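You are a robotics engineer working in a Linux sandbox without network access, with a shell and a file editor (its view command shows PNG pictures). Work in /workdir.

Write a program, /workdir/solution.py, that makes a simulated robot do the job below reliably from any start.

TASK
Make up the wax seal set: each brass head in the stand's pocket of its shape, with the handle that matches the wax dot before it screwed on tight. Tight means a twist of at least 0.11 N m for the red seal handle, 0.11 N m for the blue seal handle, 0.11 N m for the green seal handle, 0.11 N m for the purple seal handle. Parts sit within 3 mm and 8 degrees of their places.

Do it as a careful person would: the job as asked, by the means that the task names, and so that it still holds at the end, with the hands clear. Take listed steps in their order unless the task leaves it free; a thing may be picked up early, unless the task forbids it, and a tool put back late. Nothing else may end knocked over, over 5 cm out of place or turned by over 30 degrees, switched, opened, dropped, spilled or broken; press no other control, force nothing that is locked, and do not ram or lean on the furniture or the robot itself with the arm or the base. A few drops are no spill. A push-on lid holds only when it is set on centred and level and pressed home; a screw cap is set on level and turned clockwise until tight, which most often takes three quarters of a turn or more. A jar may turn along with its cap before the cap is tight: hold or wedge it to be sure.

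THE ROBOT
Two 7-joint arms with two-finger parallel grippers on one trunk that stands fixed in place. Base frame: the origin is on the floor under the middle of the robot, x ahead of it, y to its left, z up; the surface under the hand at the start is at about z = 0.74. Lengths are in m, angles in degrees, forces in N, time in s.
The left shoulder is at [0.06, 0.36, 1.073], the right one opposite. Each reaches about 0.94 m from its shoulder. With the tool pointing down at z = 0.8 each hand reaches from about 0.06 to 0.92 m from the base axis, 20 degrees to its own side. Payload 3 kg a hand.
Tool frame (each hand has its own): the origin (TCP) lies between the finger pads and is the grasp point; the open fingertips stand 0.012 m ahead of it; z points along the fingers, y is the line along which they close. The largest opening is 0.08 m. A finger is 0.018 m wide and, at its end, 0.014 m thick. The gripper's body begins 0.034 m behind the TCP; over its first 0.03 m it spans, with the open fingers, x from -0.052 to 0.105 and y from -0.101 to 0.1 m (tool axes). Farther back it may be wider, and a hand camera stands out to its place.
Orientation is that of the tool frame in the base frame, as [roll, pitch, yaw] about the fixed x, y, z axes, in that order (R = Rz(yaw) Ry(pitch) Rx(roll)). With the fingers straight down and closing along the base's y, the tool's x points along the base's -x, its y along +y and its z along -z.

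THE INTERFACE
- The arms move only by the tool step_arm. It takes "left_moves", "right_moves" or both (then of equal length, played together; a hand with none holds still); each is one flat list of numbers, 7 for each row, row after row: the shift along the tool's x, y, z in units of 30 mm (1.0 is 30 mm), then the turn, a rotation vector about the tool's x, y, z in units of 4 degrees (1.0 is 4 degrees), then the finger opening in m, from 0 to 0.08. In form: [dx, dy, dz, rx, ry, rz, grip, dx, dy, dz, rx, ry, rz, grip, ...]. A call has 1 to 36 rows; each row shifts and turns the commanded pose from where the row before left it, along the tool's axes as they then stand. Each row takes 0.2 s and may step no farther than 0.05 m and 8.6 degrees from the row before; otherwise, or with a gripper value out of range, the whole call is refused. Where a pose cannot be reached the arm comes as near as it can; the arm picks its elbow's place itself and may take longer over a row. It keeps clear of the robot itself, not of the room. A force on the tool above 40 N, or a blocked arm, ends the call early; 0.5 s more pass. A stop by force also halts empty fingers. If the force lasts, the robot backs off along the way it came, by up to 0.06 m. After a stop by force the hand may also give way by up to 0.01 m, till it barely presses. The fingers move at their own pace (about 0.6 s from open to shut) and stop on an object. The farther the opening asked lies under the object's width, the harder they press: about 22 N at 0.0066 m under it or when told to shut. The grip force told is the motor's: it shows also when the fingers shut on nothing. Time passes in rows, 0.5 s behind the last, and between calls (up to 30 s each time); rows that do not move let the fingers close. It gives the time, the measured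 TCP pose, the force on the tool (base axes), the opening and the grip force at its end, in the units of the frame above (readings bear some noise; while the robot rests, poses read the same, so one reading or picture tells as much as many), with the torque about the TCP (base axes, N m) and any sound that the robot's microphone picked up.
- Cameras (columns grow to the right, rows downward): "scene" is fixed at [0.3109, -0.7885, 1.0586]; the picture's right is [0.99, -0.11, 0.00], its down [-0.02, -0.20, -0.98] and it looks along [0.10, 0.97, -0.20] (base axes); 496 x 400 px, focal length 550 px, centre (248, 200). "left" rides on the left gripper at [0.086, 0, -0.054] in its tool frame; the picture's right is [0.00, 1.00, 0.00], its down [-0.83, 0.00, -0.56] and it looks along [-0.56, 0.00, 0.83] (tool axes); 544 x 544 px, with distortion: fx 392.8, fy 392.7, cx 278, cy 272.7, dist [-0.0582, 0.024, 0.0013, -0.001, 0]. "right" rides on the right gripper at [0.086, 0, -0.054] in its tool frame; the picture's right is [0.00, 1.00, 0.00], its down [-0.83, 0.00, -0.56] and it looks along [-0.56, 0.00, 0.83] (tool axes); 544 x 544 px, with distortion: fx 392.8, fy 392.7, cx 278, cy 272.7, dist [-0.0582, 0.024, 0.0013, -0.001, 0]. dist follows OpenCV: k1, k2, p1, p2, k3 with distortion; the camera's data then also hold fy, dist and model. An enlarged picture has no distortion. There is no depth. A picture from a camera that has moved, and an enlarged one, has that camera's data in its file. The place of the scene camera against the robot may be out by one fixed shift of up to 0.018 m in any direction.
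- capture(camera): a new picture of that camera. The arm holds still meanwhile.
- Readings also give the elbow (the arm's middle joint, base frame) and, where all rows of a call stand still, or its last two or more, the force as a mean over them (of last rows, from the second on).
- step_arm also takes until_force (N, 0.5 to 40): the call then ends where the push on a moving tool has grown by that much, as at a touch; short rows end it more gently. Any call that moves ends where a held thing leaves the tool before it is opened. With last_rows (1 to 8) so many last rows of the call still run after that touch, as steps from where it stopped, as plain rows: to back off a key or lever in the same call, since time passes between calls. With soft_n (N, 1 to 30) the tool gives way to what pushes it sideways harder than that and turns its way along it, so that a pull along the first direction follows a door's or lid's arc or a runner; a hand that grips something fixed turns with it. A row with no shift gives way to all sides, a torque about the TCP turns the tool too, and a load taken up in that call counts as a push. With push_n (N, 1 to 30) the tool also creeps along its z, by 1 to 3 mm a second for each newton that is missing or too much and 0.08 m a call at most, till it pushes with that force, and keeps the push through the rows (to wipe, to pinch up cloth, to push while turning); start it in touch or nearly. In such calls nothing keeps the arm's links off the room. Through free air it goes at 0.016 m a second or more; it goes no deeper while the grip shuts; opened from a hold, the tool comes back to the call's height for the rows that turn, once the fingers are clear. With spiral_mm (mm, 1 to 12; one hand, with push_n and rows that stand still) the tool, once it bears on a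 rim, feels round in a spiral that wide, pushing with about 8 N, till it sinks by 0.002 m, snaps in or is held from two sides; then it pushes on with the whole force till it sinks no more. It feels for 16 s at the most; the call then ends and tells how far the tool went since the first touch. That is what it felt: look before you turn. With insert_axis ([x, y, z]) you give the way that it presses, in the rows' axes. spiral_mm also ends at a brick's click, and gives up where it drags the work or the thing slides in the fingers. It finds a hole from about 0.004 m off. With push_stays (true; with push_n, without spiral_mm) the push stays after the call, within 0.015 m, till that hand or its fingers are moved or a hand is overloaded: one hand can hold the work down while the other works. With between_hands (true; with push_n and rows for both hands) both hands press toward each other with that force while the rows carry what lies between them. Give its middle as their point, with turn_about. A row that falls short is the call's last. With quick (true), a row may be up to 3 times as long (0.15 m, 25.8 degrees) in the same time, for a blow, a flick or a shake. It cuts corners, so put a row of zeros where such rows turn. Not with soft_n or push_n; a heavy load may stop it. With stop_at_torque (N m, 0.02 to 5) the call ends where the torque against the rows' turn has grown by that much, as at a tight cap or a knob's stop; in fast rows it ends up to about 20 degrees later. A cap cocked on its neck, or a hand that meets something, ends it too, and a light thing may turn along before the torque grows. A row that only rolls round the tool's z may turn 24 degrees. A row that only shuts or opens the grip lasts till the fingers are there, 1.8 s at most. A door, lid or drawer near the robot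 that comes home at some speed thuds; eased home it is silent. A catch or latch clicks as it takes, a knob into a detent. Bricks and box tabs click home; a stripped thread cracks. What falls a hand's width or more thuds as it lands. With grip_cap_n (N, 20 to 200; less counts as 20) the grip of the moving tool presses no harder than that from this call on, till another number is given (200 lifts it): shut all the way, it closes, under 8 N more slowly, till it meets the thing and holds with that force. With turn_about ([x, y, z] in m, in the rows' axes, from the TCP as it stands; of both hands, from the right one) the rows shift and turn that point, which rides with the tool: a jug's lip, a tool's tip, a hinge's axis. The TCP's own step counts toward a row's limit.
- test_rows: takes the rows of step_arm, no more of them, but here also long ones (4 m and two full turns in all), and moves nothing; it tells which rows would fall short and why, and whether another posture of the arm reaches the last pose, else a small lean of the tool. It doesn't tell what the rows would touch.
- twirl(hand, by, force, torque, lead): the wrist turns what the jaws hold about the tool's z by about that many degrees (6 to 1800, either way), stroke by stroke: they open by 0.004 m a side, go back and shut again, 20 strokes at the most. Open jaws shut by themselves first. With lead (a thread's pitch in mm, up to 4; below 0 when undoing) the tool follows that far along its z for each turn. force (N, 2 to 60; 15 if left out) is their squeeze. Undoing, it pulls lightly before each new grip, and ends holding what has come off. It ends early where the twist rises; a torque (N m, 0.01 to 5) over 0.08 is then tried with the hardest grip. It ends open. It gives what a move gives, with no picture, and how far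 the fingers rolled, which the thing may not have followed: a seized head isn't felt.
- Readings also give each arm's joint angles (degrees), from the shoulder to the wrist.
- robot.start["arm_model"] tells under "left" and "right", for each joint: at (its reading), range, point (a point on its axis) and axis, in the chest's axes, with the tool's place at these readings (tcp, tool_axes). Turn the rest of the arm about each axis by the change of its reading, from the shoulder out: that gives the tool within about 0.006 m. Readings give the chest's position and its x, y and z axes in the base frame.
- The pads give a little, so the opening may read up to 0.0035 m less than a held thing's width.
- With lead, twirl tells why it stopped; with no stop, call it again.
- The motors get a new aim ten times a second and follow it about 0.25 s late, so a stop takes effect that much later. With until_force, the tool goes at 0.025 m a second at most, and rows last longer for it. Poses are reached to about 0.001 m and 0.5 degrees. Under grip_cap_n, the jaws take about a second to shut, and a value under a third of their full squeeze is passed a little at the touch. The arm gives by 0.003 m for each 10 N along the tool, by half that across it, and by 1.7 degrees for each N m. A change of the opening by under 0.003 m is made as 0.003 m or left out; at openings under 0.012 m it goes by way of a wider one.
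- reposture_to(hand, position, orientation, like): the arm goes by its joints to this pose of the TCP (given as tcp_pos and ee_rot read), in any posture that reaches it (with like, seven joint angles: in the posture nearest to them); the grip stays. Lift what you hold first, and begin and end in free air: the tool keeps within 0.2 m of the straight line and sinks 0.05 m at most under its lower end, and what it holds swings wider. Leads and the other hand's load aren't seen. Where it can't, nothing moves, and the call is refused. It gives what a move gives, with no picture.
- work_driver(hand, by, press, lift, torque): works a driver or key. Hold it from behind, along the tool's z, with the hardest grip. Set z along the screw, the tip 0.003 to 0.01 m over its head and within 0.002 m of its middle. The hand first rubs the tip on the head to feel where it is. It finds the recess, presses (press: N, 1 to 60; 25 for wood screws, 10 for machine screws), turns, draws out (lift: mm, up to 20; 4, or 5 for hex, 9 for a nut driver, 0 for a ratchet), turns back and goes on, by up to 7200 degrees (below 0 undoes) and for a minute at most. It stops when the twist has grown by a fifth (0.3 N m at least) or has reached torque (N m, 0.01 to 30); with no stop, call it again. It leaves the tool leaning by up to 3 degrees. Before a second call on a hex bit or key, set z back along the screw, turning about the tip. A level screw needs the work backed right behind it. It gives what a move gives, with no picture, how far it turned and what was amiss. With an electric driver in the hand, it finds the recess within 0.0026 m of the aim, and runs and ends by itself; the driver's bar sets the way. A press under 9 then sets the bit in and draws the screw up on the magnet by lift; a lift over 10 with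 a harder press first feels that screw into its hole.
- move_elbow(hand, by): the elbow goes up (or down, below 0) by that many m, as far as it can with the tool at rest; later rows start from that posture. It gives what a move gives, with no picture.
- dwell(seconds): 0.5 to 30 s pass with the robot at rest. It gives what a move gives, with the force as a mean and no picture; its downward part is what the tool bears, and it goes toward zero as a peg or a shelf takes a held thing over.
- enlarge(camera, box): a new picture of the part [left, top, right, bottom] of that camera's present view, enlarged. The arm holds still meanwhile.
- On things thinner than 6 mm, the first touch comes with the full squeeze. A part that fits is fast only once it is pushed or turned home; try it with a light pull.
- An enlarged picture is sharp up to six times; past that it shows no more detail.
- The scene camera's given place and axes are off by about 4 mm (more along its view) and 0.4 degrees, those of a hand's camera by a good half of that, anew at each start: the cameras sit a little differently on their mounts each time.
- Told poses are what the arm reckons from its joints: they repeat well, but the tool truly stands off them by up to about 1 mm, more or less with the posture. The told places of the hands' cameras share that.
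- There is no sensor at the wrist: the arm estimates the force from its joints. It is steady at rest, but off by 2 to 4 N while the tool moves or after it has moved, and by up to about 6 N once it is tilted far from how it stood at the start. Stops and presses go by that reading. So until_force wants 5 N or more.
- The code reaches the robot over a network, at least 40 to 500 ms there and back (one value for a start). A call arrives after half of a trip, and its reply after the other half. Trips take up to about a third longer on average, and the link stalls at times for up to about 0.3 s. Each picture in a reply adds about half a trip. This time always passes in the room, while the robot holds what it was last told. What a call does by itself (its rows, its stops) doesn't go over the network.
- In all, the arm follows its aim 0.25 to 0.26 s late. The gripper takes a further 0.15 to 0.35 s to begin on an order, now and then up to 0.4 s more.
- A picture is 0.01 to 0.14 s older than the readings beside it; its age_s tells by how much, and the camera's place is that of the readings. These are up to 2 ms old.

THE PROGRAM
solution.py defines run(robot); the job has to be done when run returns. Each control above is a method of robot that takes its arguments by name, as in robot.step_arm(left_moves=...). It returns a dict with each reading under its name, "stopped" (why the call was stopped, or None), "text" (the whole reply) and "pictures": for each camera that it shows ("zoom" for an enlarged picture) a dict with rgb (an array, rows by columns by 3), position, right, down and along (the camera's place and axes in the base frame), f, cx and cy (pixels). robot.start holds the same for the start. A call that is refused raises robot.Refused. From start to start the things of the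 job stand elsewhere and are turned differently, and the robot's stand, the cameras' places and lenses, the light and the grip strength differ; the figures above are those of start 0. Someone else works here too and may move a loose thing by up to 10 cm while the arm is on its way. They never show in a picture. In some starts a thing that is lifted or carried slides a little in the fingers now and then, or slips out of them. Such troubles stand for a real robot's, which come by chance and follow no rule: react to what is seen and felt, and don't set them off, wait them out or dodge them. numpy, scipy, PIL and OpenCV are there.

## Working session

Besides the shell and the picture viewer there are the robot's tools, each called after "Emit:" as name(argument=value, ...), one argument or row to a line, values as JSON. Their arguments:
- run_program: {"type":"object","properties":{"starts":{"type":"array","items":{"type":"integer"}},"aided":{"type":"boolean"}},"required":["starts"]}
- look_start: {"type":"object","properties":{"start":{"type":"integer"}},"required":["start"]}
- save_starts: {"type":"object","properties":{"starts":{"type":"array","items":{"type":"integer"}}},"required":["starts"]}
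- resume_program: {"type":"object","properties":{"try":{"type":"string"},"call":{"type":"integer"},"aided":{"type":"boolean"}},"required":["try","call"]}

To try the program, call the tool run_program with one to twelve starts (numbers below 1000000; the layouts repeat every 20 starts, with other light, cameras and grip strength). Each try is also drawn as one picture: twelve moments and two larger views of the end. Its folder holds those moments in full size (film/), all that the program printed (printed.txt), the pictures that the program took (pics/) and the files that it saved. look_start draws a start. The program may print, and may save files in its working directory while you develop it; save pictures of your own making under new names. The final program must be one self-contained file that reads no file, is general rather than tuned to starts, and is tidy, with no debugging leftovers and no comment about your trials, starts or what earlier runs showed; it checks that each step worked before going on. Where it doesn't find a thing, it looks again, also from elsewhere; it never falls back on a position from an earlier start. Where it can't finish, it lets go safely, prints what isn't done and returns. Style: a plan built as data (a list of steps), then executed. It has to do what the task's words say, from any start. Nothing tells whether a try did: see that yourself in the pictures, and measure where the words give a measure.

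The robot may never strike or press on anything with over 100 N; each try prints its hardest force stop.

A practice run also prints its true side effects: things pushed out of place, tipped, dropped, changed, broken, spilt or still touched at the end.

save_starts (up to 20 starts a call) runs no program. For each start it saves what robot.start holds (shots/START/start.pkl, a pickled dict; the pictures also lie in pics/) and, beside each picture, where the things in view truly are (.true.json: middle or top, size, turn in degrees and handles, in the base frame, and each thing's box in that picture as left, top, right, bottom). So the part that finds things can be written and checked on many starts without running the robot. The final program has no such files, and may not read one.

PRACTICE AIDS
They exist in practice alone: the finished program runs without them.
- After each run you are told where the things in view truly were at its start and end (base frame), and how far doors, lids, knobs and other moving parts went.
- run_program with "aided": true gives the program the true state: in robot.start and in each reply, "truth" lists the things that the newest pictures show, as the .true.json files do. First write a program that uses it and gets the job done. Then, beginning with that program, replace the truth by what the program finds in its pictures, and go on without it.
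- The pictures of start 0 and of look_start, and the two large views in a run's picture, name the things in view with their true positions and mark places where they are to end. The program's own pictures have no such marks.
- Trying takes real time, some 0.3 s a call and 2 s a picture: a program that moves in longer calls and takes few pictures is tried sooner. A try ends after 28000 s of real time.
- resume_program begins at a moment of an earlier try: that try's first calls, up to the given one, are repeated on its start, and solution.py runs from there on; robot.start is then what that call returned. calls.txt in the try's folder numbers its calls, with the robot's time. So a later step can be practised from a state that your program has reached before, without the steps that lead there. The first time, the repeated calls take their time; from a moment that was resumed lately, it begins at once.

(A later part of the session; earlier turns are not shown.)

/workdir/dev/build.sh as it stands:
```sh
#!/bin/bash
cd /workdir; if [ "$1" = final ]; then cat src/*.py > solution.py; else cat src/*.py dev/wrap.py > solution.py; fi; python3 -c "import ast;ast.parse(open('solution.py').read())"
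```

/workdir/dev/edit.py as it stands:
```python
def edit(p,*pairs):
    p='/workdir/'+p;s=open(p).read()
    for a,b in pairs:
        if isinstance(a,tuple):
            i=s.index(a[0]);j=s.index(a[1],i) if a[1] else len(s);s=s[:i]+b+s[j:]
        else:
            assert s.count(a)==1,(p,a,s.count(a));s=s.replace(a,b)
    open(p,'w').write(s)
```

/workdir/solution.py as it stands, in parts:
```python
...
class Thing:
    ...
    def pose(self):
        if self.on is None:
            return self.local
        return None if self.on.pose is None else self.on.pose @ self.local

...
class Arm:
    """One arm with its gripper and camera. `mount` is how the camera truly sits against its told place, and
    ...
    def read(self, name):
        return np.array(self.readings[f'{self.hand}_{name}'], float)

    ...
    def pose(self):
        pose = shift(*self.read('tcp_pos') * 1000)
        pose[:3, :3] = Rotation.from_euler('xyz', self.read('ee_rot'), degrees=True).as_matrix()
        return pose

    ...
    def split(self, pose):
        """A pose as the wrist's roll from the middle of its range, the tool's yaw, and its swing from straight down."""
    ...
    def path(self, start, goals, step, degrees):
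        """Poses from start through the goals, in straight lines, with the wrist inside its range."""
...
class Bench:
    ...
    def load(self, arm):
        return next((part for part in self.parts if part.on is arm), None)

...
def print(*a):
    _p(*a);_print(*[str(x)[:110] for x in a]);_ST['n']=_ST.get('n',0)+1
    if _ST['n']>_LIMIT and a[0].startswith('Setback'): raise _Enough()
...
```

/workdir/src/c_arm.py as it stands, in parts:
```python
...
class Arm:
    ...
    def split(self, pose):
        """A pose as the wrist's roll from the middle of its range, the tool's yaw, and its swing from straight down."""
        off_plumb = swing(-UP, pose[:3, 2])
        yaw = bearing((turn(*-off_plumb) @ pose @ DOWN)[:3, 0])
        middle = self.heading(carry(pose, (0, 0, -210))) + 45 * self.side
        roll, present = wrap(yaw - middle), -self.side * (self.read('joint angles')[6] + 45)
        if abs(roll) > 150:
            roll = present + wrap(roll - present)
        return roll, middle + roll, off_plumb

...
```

```bash
cd /workdir; cat src/d_vision.py
```

```text
# ---------------------------------------------------------------- measuring things in pictures

def unhidden(view, points, others):
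    """Which points lie in the picture and are covered neither by the fingers nor by the other things."""
    pixels = view.project(points)
    seen = ((pixels > 4) & (pixels < view.size - 5)).all(1)
    for thing in (view.fingers, *others):
        back = inv(thing.pose)
        seen[seen] = ~thing.solid.hides(carry(back, view.camera[:3, 3]), carry(back, points[seen]), 1.2)
    return seen


def colours_at(points, views, others):
    return np.vstack([view.sample(view.project(points)[None])[0][unhidden(view, points, others)] for view in views])


def visible_outline(solid, view, pose, others):
    pieces = solid.outline(view, pose)
    points, normals = (np.vstack([piece[i] for piece in pieces]) for i in (0, 1))
    marks = np.array([mark for own, _, mark in pieces for _ in own])
    seen = unhidden(view, carry(pose, points), others)
    return points[seen], normals[seen], marks[seen]


class Assembly:
    """Things that move as one body, in the frame of the first."""

    def __init__(self, things):
        self.things, self.bounds, self.roughness = things, things[0].solid.bounds, things[0].solid.roughness

    def outline(self, view, pose):
        pieces = []
        for thing in self.things:
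            local, others = inv(self.things[0].pose) @ thing.pose, [other for other in self.things if other is not thing]
            for points, normals, mark in thing.solid.outline(view, pose @ local):
                seen = unhidden(view, carry(thing.pose, points), others)
                pieces.append((carry(local, points[seen]), normals[seen], mark))
        return pieces


def marked(colours, marks):
    values = np.zeros(colours.shape[:-1], np.float32)
    for mark in set(marks):
        values[marks == mark] = mark(colours[marks == mark])
    return values


def slide_outline(view, pixels, normals, marks, reach, scale):
    """Shifts an outline as a whole to where it fits best. Returns each point's way along its normal."""
    steps = np.linspace(-reach, reach, 2 * int(reach / scale / 1.5) + 3)
    shifts = np.stack(np.meshgrid(steps, steps), -1).reshape(-1, 2)
    inner, outer = (marked(view.sample((pixels + side * 1.5 * scale * normals)[:, None] + shifts), marks)
                    for side in (-1, 1))
    score = np.clip(inner - outer, -0.4, 0.4).mean(0) - 0.02 * norm(shifts, axis=1) / reach
    return normals @ shifts[score.argmax()], np.ones(len(pixels), bool)


def find_edges(view, pixels, normals, marks, reach):
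    """For each point of an outline, the way along its normal to the best edge, and whether there is one."""
    reach = max(int(reach), 3)
    ways = np.arange(-reach - 3, reach + 4)
    colours = view.sample(pixels[:, None] + ways[:, None] * normals[:, None])
    values = marked(colours, marks)
    logs = np.log(colours + 25)
    slope = (norm(colours[:, 2:] - colours[:, :-2], axis=2) / (colours[:, 1:-1].mean(2) + 40)
             + norm(logs[:, 2:] - logs[:, :-2], axis=2))[:, 2:-2]
    ways = ways[3:-3]
    merit = slope * (0.15 + np.clip((values[:, :-6] - values[:, 6:]) / 0.3, 0, 1)) * np.exp(-0.5 * (ways / reach) ** 2)
    peaks = (slope[:, 1:-1] >= slope[:, :-2]) & (slope[:, 1:-1] >= slope[:, 2:])
    best, rows = (merit[:, 1:-1] * peaks).argmax(1) + 1, np.arange(len(pixels))
    before, peak, after = (slope[rows, best + i] for i in (-1, 0, 1))
    between = np.clip(0.5 * (before - after) / np.minimum(before - 2 * peak + after, -1e-6), -0.5, 0.5)
    return ways[best] + between, (peak > 0.1) & peaks[rows, best - 1]


def fit(solid, views, guess, spread, others=(), slide=0., frame=None, calibrate=False):
    """Lays a body's outline on the edges in the views. Returns its pose and the share of the outline that was found.

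    The spread tells how far the pose may stray from the guess along and about the axes of the frame (by default
    the base's axes, at the body's middle). With calibrate, the camera's mount is fitted too.
    """
    pose, arm, share = guess, views[0].arm, 0.
    if frame is None:
        frame = shift(*carry(guess, solid.bounds.mean(0)))
    mount_spread = (3, 3, 6, 0.3, 0.3, 0.3) if calibrate else (1e-3,) * 6
    stiffness = 1 / np.r_[spread, mount_spread, (0.25, 0.25, 0.25, solid.roughness) * len(views)] ** 2
    for stage, reach in enumerate([slide] * (slide > 0) + [3.5, 2.5, 1.5, 1., 1.]):
        blocks, gaps, found, grain = [], [], [], []
        for i, view in enumerate(views):
            points, normals, marks = visible_outline(solid, view, pose, others)
            if len(points) < 15:
                continue
            pixels, to_camera = view.project(carry(pose, points)), inv(view.camera) @ frame
            points = carry(inv(frame) @ pose, points)
            ahead = carry(to_camera, points)
            scales = view.f / ahead[:, 2]
            if slide and stage == 0:
                ways, there = slide_outline(view, pixels, normals, marks, reach * scales.mean(), scales.mean())
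            else:
                ways, there = find_edges(view, pixels, normals, marks, reach * scales.mean())
            push = np.c_[normals, -(normals * ahead[:, :2]).sum(1) / ahead[:, 2]]
            own = push @ to_camera[:3, :3]
            block = np.zeros((len(points), len(stiffness)))
            block[:, :12] = np.c_[own, np.radians(np.cross(points, own)), -push, -np.radians(np.cross(ahead, push))]
            block[:, 12 + 4 * i:16 + 4 * i] = np.c_[push, np.ones(len(push))]
            blocks.append(block), gaps.append(ways / scales), found.append(there), grain.append(1 / scales)
        if not blocks:
            return guess, 0.
        slopes, gaps, found, grain = (np.concatenate(a) for a in (blocks, gaps, found, grain))
        strayed = np.r_[to_six(inv(frame) @ pose @ inv(guess) @ frame), to_six(arm.mount) * calibrate, np.zeros(4 * len(views))]
        rest, noise = gaps, np.maximum(0.15 * reach, 0.4 * grain)
        for width in (4, 2, 1, 1):
            weights = found / (1 + (rest / noise / width) ** 2) / noise ** 2
            change = np.linalg.solve(slopes.T @ (slopes * weights[:, None]) + np.diag(stiffness),
                                     slopes.T @ (weights * gaps) - stiffness * strayed)
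            rest = gaps - slopes @ change
        pose = frame @ to_pose(change[:6]) @ inv(frame) @ pose
        if calibrate:
            arm.mount = arm.mount @ to_pose(change[6:12])
        share = np.mean(found & (abs(rest) < np.maximum(0.35, 1.2 * grain)))
    return pose, share


def follow(thing, views, others, frame, tight, loose, offsets=(0,)):
    """Fits a thing near its known pose, or offset from it along the frame's z; loosely only if no tight fit is good."""
    fits = [fit(thing.solid, views, shift(*offset * frame[:3, 2]) @ thing.pose, tight, others, 3, frame) for offset in offsets]
    if all(share < 0.75 for _, share in fits):
        fits.append(fit(thing.solid, views, thing.pose, loose, others, 9, frame))
    return max(fits, key=lambda result: result[1])


def is_mistaken(thing, pose, views, others):
    """Whether there is no brass where a head is taken to be: its outline also fits an empty pocket."""
    if thing.kind != 'brass':
        return False
    points = carry(pose, 0.85 * thing.solid.skin + 0.15 * thing.solid.bounds.mean(0))
    colours = colours_at(points, views, others)
    return (brassy(colours) > 0.65).sum() <= len(colours) / 5


Patch = namedtuple('Patch', 'point area pixels')


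def patches_of(view, kind, z, others, strictness=1.):
    """The patches of brass or of a colour, apart from the other things; places and areas are taken at height z."""
    mask = brassy(view.rgb) > 0.8 * strictness if kind == 'brass' else tint(view.rgb, kind) > 0.5 * strictness - 0.2
    mask, scale = mask.astype(np.uint8), view.f / abs(view.camera[2, 3] - z)
    for thing in others:
        if (carry(inv(view.camera) @ thing.pose, thing.solid.points)[:, 2] > 20).all():
            for part in thing.solid.parts:
                pixels = view.project(carry(thing.pose, part))
                rim = [pixels[hull(pixels)].round().astype(np.int32)]
                cv2.fillPoly(mask, rim, 0)
                cv2.polylines(mask, rim, True, 0, max(int(3 * scale), 7))
    mask = cv2.morphologyEx(mask, cv2.MORPH_OPEN, np.ones((3 + 2 * int(scale / 4),) * 2, np.uint8))
    join = 1 + 2 * int(scale * (2 if kind == 'brass' else 5) + 0.5)
    count, labels = cv2.connectedComponents(cv2.dilate(mask, np.ones((join, join), np.uint8)))
    patches = []
    for label in range(1, count):
        pixels = np.argwhere((labels == label) & (mask > 0))[:, ::-1].astype(np.float32)
        if len(pixels) > 20 and view.ray(pixels.mean(0))[2] < -0.3:
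            point = view.at_height(pixels.mean(0), z)
            patches.append(Patch(point, cv2.contourArea(pixels[hull(pixels)]) / view.scale(point) ** 2, pixels))
    return [patch for patch in patches if 150 < patch.area < 2200]


def attitudes(spacing, spins):
    """Rotations that tilt the z axis every way but upside down, each with these spins about it."""
    tilts = [(slope * np.cos(t), slope * np.sin(t), 0) for slope in np.arange(0, 135, spacing)
             for t in np.linspace(0, 2 * np.pi, int(360 * np.sin(np.radians(slope)) / spacing) + 1, endpoint=False)]
    tilts = Rotation.from_rotvec(tilts, degrees=True).as_matrix()
    return np.concatenate([tilts @ turn(z=spin)[:3, :3] for spin in spins])


def guesses(thing, views, patches):
    """A few poses, unlike each other, in which the thing would show as these patches in these views."""
    planes = []
    for view, (_, _, pixels) in zip(views, patches):
        for direction in ngon(24, 1):
            touch = pixels[(pixels @ direction).argmax()]
            normal = unit(view.camera[:3, :3] @ np.r_[direction, -direction @ (touch - view.centre) / view.f])
            planes.append(np.r_[normal, normal @ view.camera[:3, 3]])
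    normals, offsets = np.hsplit(np.array(planes), [3])
    if thing.symmetry:
        points, rotations = thing.solid.points, attitudes(10, np.arange(0, 360 / thing.symmetry, 10))
    else:
        points, rotations = np.vstack(thing.solid.parts[1:]), attitudes(6, [0])
    corners = points[ConvexHull(points).vertices].T.astype(np.float32)
    room = offsets.T - np.array([((normal @ rotations).astype(np.float32) @ corners).max(1) for normal in normals]).T
    places = room @ np.linalg.pinv(normals).T
    poses = []
    for i in np.argsort(abs(room - places @ normals.T).mean(1))[:300]:
        pose = shift(*places[i])
        pose[:3, :3] = rotations[i]
        if len(poses) < 4 and all(norm(to_six(inv(other) @ pose)[3:]) > 25 for other in poses):
            poses.append(pose)
    return poses


def recognise(things, views, place, others):
    """Which of these things of one kind lies near the place, and how: (share of its outline found, thing, pose)."""
    def candidates():
        yield [(thing, thing.last_seen) for thing in things
               if thing.last_seen is not None and norm((thing.last_seen[:3, 3] - place)[:2]) < 15]
        masked = [other for other in others if other.kind == things[0].kind or other.kind in COLOURS]
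        for strictness in (1., 0.7, 0.5):
            patches = [patches_of(view, things[0].kind, place[2], masked, strictness) for view in views]
            if all(patches):
                patches = [min(found, key=lambda patch: norm(patch.point - place)) for found in patches]
                yield [(thing, guess) for thing in things for guess in guesses(thing, views, patches)]

    best = 0., None, None
    for batch in candidates():
        for thing, guess in batch:
            rest = [other for other in others if other is not thing]
            pose, share = fit(thing.solid, views, guess, (3, 3, 3, 10, 10, 10), rest, slide=3)
            if 0.4 < share < 0.85:
                pose, share = fit(thing.solid, views, pose, (3, 3, 3, 10, 10, 10), rest)
            if share > best[0] and not is_mistaken(thing, pose, views, rest):
                best = share, thing, pose
        if best[0] > 0.85:
            break
    return best


# ---------------------------------------------------------------- the table from above

CELL = 3.
GRID = np.stack(np.meshgrid(np.arange(200, 1000, CELL), np.arange(-650, 700, CELL), indexing='ij'), -1)


def from_above(view, z):
    """A view's colours on the grid at this height, and where it shows them."""
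    points = layer(GRID.reshape(-1, 2), z)
    seen = unhidden(view, points, ()).reshape(GRID.shape[:2])
    seen = cv2.erode(seen.astype(np.uint8), np.ones((5, 5), np.uint8)) > 0
    return view.sample(view.project(points).reshape(GRID.shape)), seen


def place_pattern(maps, pattern, radius, yaws, z):
    """The pose at which a pattern (weights for each map at x, y of its own) matches the maps best."""
    half = int(radius / CELL)
    around = np.stack(np.meshgrid(*[np.arange(-half, half + 1) * CELL] * 2, indexing='ij'), -1)
    best = -np.inf, None
    for yaw in yaws:
        weights = pattern(*np.moveaxis(around @ turn(z=yaw)[:2, :2], -1, 0))
        score = sum(cv2.filter2D(m.astype(np.float32), -1, w.astype(np.float32), borderType=cv2.BORDER_CONSTANT)
                    for m, w in zip(maps, weights))
        if score.max() > best[0]:
            best = score.max(), shift(*GRID.reshape(-1, 2)[score.argmax()], z) @ turn(z=yaw)
    return best[1]


def find_mat(views):
    """The mat is a little more yellow than both the table and the floor. Its y axis points to the table's edge."""
    total = count = 0
    for view in views:
        colours, seen = from_above(view, MAT)
        hues = log_ratio(colours[..., :2], colours[..., 1:])
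        seen &= (abs(hues - np.median(hues[seen], axis=0)) < 0.22).all(-1)
        yellow = hues @ (-0.6, 1)
        near = [cv2.blur(a.astype(np.float32), (17, 17)) for a in (yellow * seen, seen)]
        total, count = total + seen * np.clip(yellow - near[0] / (near[1] + 1e-6), -0.03, 0.03), count + seen

    def pattern(x, y):
        outside = np.maximum(abs(x) - MAT_SIZE[0] / 2, abs(y) - MAT_SIZE[1] / 2)
        return [-np.sign(outside) * (abs(outside) < 12)]

    maps = [total / np.maximum(count, 1)]
    rough = place_pattern(maps, pattern, 430, np.arange(60, 121, 2), MAT)
    return place_pattern(maps, pattern, 430, bearing(rough[:3, 0]) + np.arange(-1.5, 2, 0.5), MAT)


def balance_colours(arm, views, mat):
    """Sets a camera's gains so that the mat, at this pose, has its own colour in that camera's views."""
    on_mat = (abs(carry(inv(mat), layer(GRID.reshape(-1, 2), MAT))[:, :2]) < MAT_SIZE / 2).all(1).reshape(GRID.shape[:2])
    maps = [from_above(view, MAT) for view in views if view.arm is arm]
    colours = np.vstack([colours[seen & on_mat] for colours, seen in maps]) / arm.gains
    colours = colours[(colours.max(1) < 248) & (colours.min(1) > 0.6 * colours.max(1))]
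    if len(colours) > 1000:
        arm.gains = MAT_COLOUR * np.median(colours[:, [1]] / colours, axis=0)


def find_stand(views):
    """The stand is a dark brown bar with a row of pockets and a row of coloured dots."""
    top = MAT + STAND_SIZE[2]
    total = count = 0
    for view in views:
        colours, seen = from_above(view, top)
        wax = np.clip(np.max([tint(colours, colour) for colour in COLOURS], axis=0) / 0.3 - 0.5, 0, 1)
        wood = np.clip((0.85 - colours[..., 1] / np.percentile(colours[seen, 1], 70)) / 0.25, 0, 1)
        wood *= (1 - wax) * (brassy(colours) < 0.7) * (colours[..., 0] > 0.95 * colours[..., 2])
        total, count = total + seen * np.array([wood, wax]), count + seen

    def pattern(x, y):
        outside = np.maximum(abs(x) - STAND_SIZE[0] / 2, abs(y) - STAND_SIZE[1] / 2)
        pockets = np.min([np.hypot(x - p[0, 3], y - p[1, 3]) for p in POCKETS.values()], axis=0)
        dots = np.min([np.hypot(x - d[0], y - d[1]) for d in DOTS.values()], axis=0)
        wood, rim = (outside < 0) & (pockets > 15) & (dots > 11), (outside > 0) & (outside < 25)
        holes = (pockets < 10) | (dots < 9)
        return [wood / wood.sum() - 0.6 * rim / rim.sum() - 0.4 * holes / holes.sum(),
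                0.5 * ((dots < 9) / (dots < 9).sum() - wood / wood.sum())]

    maps = total / np.maximum(count, 1)
    rough = place_pattern(maps, pattern, 160, np.arange(0, 360, 5), top)
    return place_pattern(maps, pattern, 160, bearing(rough[:3, 0]) + np.arange(-4, 5), top)
```

```bash
cd /workdir; cat > /tmp/chk.py <<'E'
import pickle,glob,sys,numpy as np
sys.path.insert(0,'/workdir')
import solution as S
T=[]
for d in sorted(glob.glob('runs/02[0156]*')):
    try: L=pickle.load(open(d+'/log.pkl','rb'))
    except Exception: continue
    class R: start=L[0][2]
    rd=dict(R.start)
    arms=[S.Arm(R,h,rd) for h in ('left','right')]
    for i,(n,k,r) in enumerate(L):
        if n in('step_arm','twirl') and isinstance(r,dict):
            before={a.hand:a.split(a.pose)[0] for a in arms}
            rd.update(r)
            for a in arms:
                ro,pr=a.split(a.pose)[0],-a.side*(a.read('joint angles')[6]+45)
                if abs(ro-pr)>55 and (a.hand+'_moves' in k): print(d,i,n,a.hand,round(ro),round(pr),a.read('joint angles'),a.pose[:3,3].round())
                if n=='twirl' and k['hand']==a.hand: T.append((a.side,before[a.hand],ro,pr))
T=np.array(T)
for s in 1,-1:
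    t=T[T[:,0]==s];print(s,len(t),'before',np.percentile(t[:,1],[0,5,50,95,100]).round(),'after',np.percentile(t[:,2],[0,5,50,95,100]).round(),'present',np.percentile(t[:,3],[0,5,50,95,100]).round())
E
OMP_NUM_THREADS=1 python /tmp/chk.py
```

```text
runs/021_start40 76 step_arm left -5 -62 [-109.6  -45.5  141.9  107.4   87.3   41.2 -106.8] [587. -42. 811.]
runs/021_start40 77 step_arm left -4 -64 [-108.4  -50.8  140.5  105.3   92.6   43.  -109. ] [588. -43. 782.]
runs/021_start40 78 step_arm left -5 -65 [-108.9  -52.   140.9  104.6   93.7   43.1 -109.8] [588. -43. 772.]
runs/021_start40 79 step_arm left -5 -65 [-108.8  -52.   140.8  104.7   93.7   43.1 -109.8] [588. -42. 772.]
runs/021_start40 80 step_arm left -5 -65 [-108.2  -50.2  139.8  106.6   92.9   43.6 -110.1] [587. -35. 784.]
runs/021_start40 81 step_arm left -7 -65 [-106.4  -45.6  136.8  110.8   90.3   44.6 -109.9] [584. -18. 813.]
runs/021_start40 82 step_arm left -7 -65 [-106.4  -45.7  136.8  110.7   90.2   44.6 -109.8] [584. -18. 813.]
runs/021_start46 155 step_arm left -26 -89 [-123.8  -27.9  141.3  134.1   85.6   41.7 -133.7] [534. 186. 807.]
runs/021_start46 156 step_arm left -26 -93 [-123.1  -33.7  141.   132.3   92.4   44.  -137.8] [535. 186. 778.]
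runs/021_start46 157 step_arm left -26 -94 [-123.5  -35.5  141.6  131.7   94.2   44.4 -139.1] [534. 186. 767.]
runs/021_start46 158 step_arm left -26 -94 [-123.5  -35.6  141.5  131.6   93.4   44.6 -138.7] [534. 186. 767.]
runs/021_start46 159 step_arm left -27 -93 [-122.7  -33.4  139.7  133.    91.4   44.7 -137.9] [533. 193. 780.]
runs/021_start46 160 step_arm left -29 -91 [-122.1  -27.4  136.7  136.2   85.4   43.9 -135.8] [529. 211. 810.]
runs/021_start46 161 step_arm left -29 -91 [-122.3  -27.5  136.7  136.1   85.4   44.3 -135.8] [529. 211. 810.]
runs/021_start48 107 step_arm right 123 28 [   7.7   59.3   45.3   97.8 -136.3   29.1  -73.1] [532. 193. 810.]
runs/021_start48 108 step_arm right 123 27 [   8.1   63.6   45.    95.6 -140.1   30.   -71.9] [534. 192. 780.]
runs/021_start48 109 step_arm right 123 26 [   8.6   64.7   44.6   95.  -141.    30.7  -71. ] [533. 192. 770.]
runs/021_start48 110 step_arm right 123 26 [   8.6   64.7   44.6   95.  -141.    30.7  -71. ] [533. 192. 770.]
runs/021_start48 111 step_arm right 122 25 [   7.4   62.1   45.1   98.6 -141.2   31.4  -69.6] [525. 185. 780.]
runs/021_start48 112 step_arm right 122 22 [   4.    57.    47.4  106.3 -141.3   33.2  -67.4] [504. 168. 802.]
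runs/021_start48 113 step_arm right 122 22 [   4.    57.    47.4  106.3 -141.2   33.1  -67.4] [504. 168. 802.]
runs/025_start1040 76 step_arm left -7 -64 [-110.9  -45.1  141.4  108.5   87.4   42.2 -109. ] [594. -22. 810.]
runs/025_start1040 77 step_arm left -7 -66 [-110.9  -49.4  141.6  106.8   91.8   42.8 -111.4] [593. -22. 781.]
runs/025_start1040 78 step_arm left -7 -67 [-111.5  -50.8  142.1  105.9   92.6   43.2 -111.7] [593. -22. 770.]
runs/025_start1040 79 step_arm left -7 -67 [-111.5  -50.8  142.1  105.9   92.5   43.2 -111.7] [593. -22. 770.]
runs/025_start1040 80 step_arm left -7 -67 [-110.8  -48.8  140.8  107.8   91.5   43.8 -111.6] [592. -15. 784.]
runs/025_start1040 81 step_arm left -9 -66 [-108.9  -44.1  137.7  112.    88.7   44.8 -111.4] [589.   3. 814.]
runs/025_start1040 82 step_arm left -9 -66 [-109.   -44.2  137.7  112.    88.7   44.8 -111.3] [589.   3. 814.]
runs/025_start1280 76 step_arm left -6 -64 [-110.1  -45.2  140.9  108.6   87.7   42.5 -108.7] [591. -25. 811.]
runs/025_start1280 77 step_arm left -6 -66 [-111.2  -48.9  142.5  106.9   91.5   42.3 -111.4] [589. -26. 780.]
runs/025_start1280 78 step_arm left -6 -67 [-109.5  -51.6  140.1  106.1   94.2   44.3 -111.9] [591. -25. 771.]
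runs/025_start1280 79 step_arm left -6 -67 [-109.4  -51.6  140.1  106.2   94.4   44.  -111.6] [590. -25. 771.]
runs/025_start1280 80 step_arm left -7 -67 [-108.6  -49.5  138.9  108.3   93.5   44.5 -111.8] [589. -17. 784.]
runs/025_start1280 81 step_arm left -8 -66 [-106.7  -45.   135.7  112.4   90.7   45.5 -111.4] [586.   0. 814.]
runs/025_start1280 82 step_arm left -8 -66 [-106.7  -45.   135.7  112.4   90.7   45.5 -111.4] [586.   0. 814.]
runs/025_start1300 167 step_arm left -100 -1 [ -46.3   41.9   64.   151.  -144.2   58.1  -45.7] [486. 175. 808.]
runs/025_start1300 168 step_arm left -100 1 [ -41.9   45.9   58.1  149.3 -148.2   60.8  -44.3] [486. 176. 778.]
runs/025_start1300 169 step_arm left -100 1 [ -40.    47.5   56.   148.7 -149.9   62.5  -43.6] [486. 176. 767.]
runs/025_start1300 170 step_arm left -100 1 [ -40.    47.5   56.1  148.7 -149.9   62.4  -43.6] [486. 176. 767.]
runs/025_start1300 171 step_arm left -99 2 [ -41.7   46.    58.3  151.1 -148.7   63.   -43.3] [474. 176. 776.]
runs/025_start1300 172 step_arm left -96 3 [ -45.8   41.6   64.6  156.4 -145.1   63.2  -42.2] [447. 175. 799.]
runs/025_start1300 173 step_arm left -96 3 [ -45.8   41.6   64.6  156.4 -145.2   63.1  -42.2] [447. 175. 799.]
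runs/025_start1320 76 step_arm left -6 -63 [-110.3  -45.1  141.   108.7   87.5   42.4 -108.4] [591. -24. 810.]
runs/025_start1320 77 step_arm left -6 -66 [-110.5  -49.3  141.5  107.2   92.2   42.5 -111.5] [590. -23. 780.]
runs/025_start1320 78 step_arm left -7 -67 [-111.   -50.5  141.9  106.4   92.6   43.2 -112. ] [590. -23. 772.]
runs/025_start1320 79 step_arm left -7 -67 [-111.   -50.5  141.9  106.4   92.5   43.2 -112. ] [590. -23. 772.]
runs/025_start1320 80 step_arm left -7 -67 [-110.4  -48.6  140.7  108.2   91.6   43.7 -111.9] [589. -16. 784.]
runs/025_start1320 81 step_arm left -9 -67 [-108.4  -43.9  137.6  112.5   88.8   44.7 -111.7] [585.   2. 814.]
runs/025_start1320 82 step_arm left -9 -67 [-108.4  -43.8  137.6  112.5   88.8   44.7 -111.6] [585.   2. 814.]
runs/025_start1320 160 step_arm right 135 77 [ -50.4   56.9   87.4  139.9  -92.6   47.7 -122.4] [462. -26. 932.]
runs/025_start1760 79 step_arm left -6 -63 [-110.5  -44.8  141.3  108.9   87.    42.1 -108.2] [590. -22. 810.]
runs/025_start1760 80 step_arm left -7 -67 [-109.7  -49.9  140.1  107.1   92.8   44.2 -111.7] [591. -22. 781.]
runs/025_start1760 81 step_arm left -7 -68 [-110.1  -51.1  140.7  106.6   94.    44.1 -112.5] [590. -22. 771.]
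runs/025_start1760 82 step_arm left -6 -67 [-109.9  -51.1  140.7  106.7   94.2   43.8 -112.2] [590. -22. 771.]
runs/025_start1760 83 step_arm left -7 -67 [-109.1  -49.   139.3  108.6   93.1   44.3 -112.2] [588. -15. 784.]
runs/025_start1760 84 step_arm left -8 -67 [-107.2  -44.3  136.2  112.9   90.4   45.3 -111.9] [585.   3. 814.]
runs/025_start1760 85 step_arm left -8 -67 [-107.2  -44.4  136.2  112.9   90.3   45.3 -111.9] [585.   3. 814.]
runs/025_start1760 395 step_arm left 59 1 [-78.1 -54.6 116.3 128.5  90.7  33.8 -43.7] [537.  74. 825.]
runs/025_start1760 397 step_arm left 59 1 [-78.1 -54.6 116.3 128.5  90.6  33.8 -43.7] [537.  74. 825.]
runs/025_start1760 398 step_arm left 59 -1 [-82.5 -58.9 120.7 124.3  95.9  33.  -46.2] [549.  70. 792.]
runs/025_start1760 399 step_arm left 59 -1 [-83.2 -59.6 121.3 123.5  96.5  33.  -46.4] [552.  69. 787.]
runs/025_start1760 400 step_arm left 59 -2 [-83.4 -59.9 121.6 123.3  96.8  33.  -46.6] [551.  69. 784.]
runs/025_start1760 401 step_arm left 59 -2 [-83.7 -60.2 121.8 122.9  97.   33.  -46.6] [553.  68. 782.]
runs/025_start1760 402 step_arm left 59 -2 [-83.9 -60.5 122.1 122.7  97.4  32.9 -46.8] [553.  68. 780.]
runs/025_start1760 403 step_arm left 59 -2 [-84.2 -60.7 122.2 122.5  97.5  33.  -46.9] [554.  69. 778.]
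runs/025_start1760 404 step_arm left 59 -2 [-83.6 -60.2 121.8 122.9  97.   33.  -46.6] [553.  68. 783.]
runs/025_start1760 405 step_arm left 59 -2 [-83.8 -60.4 122.  122.8  97.3  33.  -46.8] [553.  68. 780.]
runs/025_start1760 406 step_arm left 59 -2 [-84.1 -60.7 122.2 122.5  97.6  33.  -47. ] [554.  69. 778.]
runs/025_start1760 407 step_arm left 59 -2 [-83.7 -60.3 121.9 122.9  97.2  33.  -46.7] [553.  68. 781.]
runs/025_start1760 408 step_arm left 59 -2 [-83.8 -60.5 122.  122.8  97.3  33.  -46.8] [553.  68. 780.]
runs/025_start1760 409 step_arm left 59 -2 [-84.1 -60.8 122.2 122.4  97.4  33.  -46.7] [554.  67. 778.]
runs/025_start1760 410 step_arm left 59 -2 [-83.9 -61.  122.2 122.4  97.9  32.5 -47. ] [554.  67. 778.]
runs/025_start1760 411 step_arm left 59 1 [-80.6 -57.2 117.5 125.2  91.9  34.  -43.8] [554.  68. 818.]
runs/025_start2120 172 step_arm left -32 26 [-17.1  36.   54.3 137.7 -85.6  79.3 -18.7] [465. 194. 809.]
runs/025_start2120 173 step_arm left -32 28 [-13.7  40.7  50.4 135.6 -88.1  80.3 -16.8] [464. 194. 780.]
runs/025_start2120 174 step_arm left -32 30 [-12.5  42.2  48.9 135.  -89.5  80.5 -15.4] [464. 194. 769.]
runs/025_start2120 175 step_arm left -32 30 [-12.5  42.2  48.9 135.  -89.4  80.5 -15.4] [464. 194. 769.]
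runs/025_start2120 176 step_arm left -30 29 [-12.9  41.8  51.1 135.3 -87.9  81.8 -15.6] [459. 185. 779.]
runs/025_start2120 177 step_arm left -27 29 [-11.7  39.4  54.5 135.4 -83.1  83.2 -16.1] [445. 162. 802.]
runs/025_start2120 178 step_arm left -27 29 [-11.6  39.4  54.5 135.4 -83.1  83.2 -16.1] [444. 161. 802.]
runs/026_start1200 76 step_arm left -2 -78 [-118.9  -33.2  140.6  131.   101.9   34.6 -123.3] [558. 173. 794.]
runs/026_start1200 77 step_arm left -3 -81 [-119.5  -35.5  141.1  130.1  104.4   36.1 -125.6] [558. 173. 782.]
runs/026_start1200 78 step_arm left -3 -81 [-119.6  -37.3  141.4  129.4  105.6   36.6 -126.1] [558. 172. 771.]
runs/026_start1200 79 step_arm left -2 -81 [-119.6  -37.5  141.5  129.4  106.1   36.4 -125.9] [558. 173. 770.]
runs/026_start1200 80 step_arm left -3 -81 [-119.7  -34.6  141.2  131.2  104.1   35.5 -125.7] [554. 178. 783.]
runs/026_start1200 81 step_arm left -5 -79 [-117.4  -28.4  137.3  135.5   99.2   34.5 -124. ] [545. 194. 814.]
runs/026_start1200 82 step_arm left -5 -79 [-117.4  -28.4  137.3  135.4   99.2   34.5 -123.9] [545. 194. 814.]
runs/026_start59 481 step_arm left 149 -164 [ -48.2   79.2   86.4  126.9  -83.4   80.7 -208.8] [507.  96. 867.]
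runs/026_start59 482 step_arm left 149 -164 [ -48.2   79.1   86.4  127.   -83.3   80.7 -208.8] [507.  96. 867.]
runs/026_start59 483 step_arm left 149 -164 [ -48.7   83.3   94.3  126.4  -81.9   89.5 -208.8] [507.  96. 916.]
runs/026_start59 484 step_arm left 149 -164 [ -46.8   84.1  105.1  122.7  -76.6   99.3 -208.8] [ 508.   96. 1001.]
runs/026_start59 500 step_arm left 148 -164 [ -48.7   84.7   88.1  127.2  -87.1   85.4 -208.9] [507.  98. 866.]
runs/026_start59 501 step_arm left 148 -164 [ -48.6   84.6   88.1  127.2  -87.    85.3 -208.9] [506.  97. 866.]
runs/026_start59 502 step_arm left 148 -164 [ -48.5   87.2   95.5  126.6  -84.6   92.8 -208.9] [506.  97. 915.]
runs/026_start59 503 step_arm left 148 -164 [ -46.5   86.1  105.8  123.3  -78.   100.9 -208.9] [ 506.   97. 1000.]
runs/026_start60 76 step_arm left 2 -68 [-117.7  -40.3  140.9  120.5   98.4   35.6 -113.2] [604. 122. 794.]
runs/026_start60 77 step_arm left 2 -70 [-118.   -42.2  141.5  119.8  100.7   36.  -114.8] [602. 122. 781.]
runs/026_start60 78 step_arm left 1 -72 [-118.5  -43.8  141.8  119.2  102.8   36.6 -117. ] [603. 123. 770.]
runs/026_start60 79 step_arm left 1 -72 [-118.5  -43.7  141.8  119.2  102.8   36.6 -117. ] [603. 123. 771.]
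runs/026_start60 80 step_arm left 1 -72 [-117.5  -41.4  140.4  121.2  101.3   36.7 -116.7] [599. 130. 784.]
runs/026_start60 81 step_arm left -1 -71 [-116.3  -35.3  138.2  125.7   97.2   35.7 -115.9] [589. 145. 814.]
runs/026_start60 82 step_arm left -1 -70 [-116.2  -35.5  138.1  125.6   96.8   36.  -115.4] [590. 145. 814.]
1 401 before [-72. -66.  24.  68.  69.] after [-182. -160.  -68.   43.   58.] present [-164. -153.  -66.   50.   83.]
-1 324 before [-72. -56. -16.  62.  69.] after [-186. -128.  -27.   38.   56.] present [-161. -148.  -37.   38.   62.]
```

```bash
cd /workdir; cat > /tmp/e.py <<'E'
import sys; sys.path.insert(0,'dev')
from edit import edit
edit('src/c_arm.py',("""        if abs(roll) > 150:
""","""        if abs(roll) > 150 and abs(present) > 120:
"""))
E
python /tmp/e.py; dev/build.sh; python -c "import solution"
```

```text
(no output)
```

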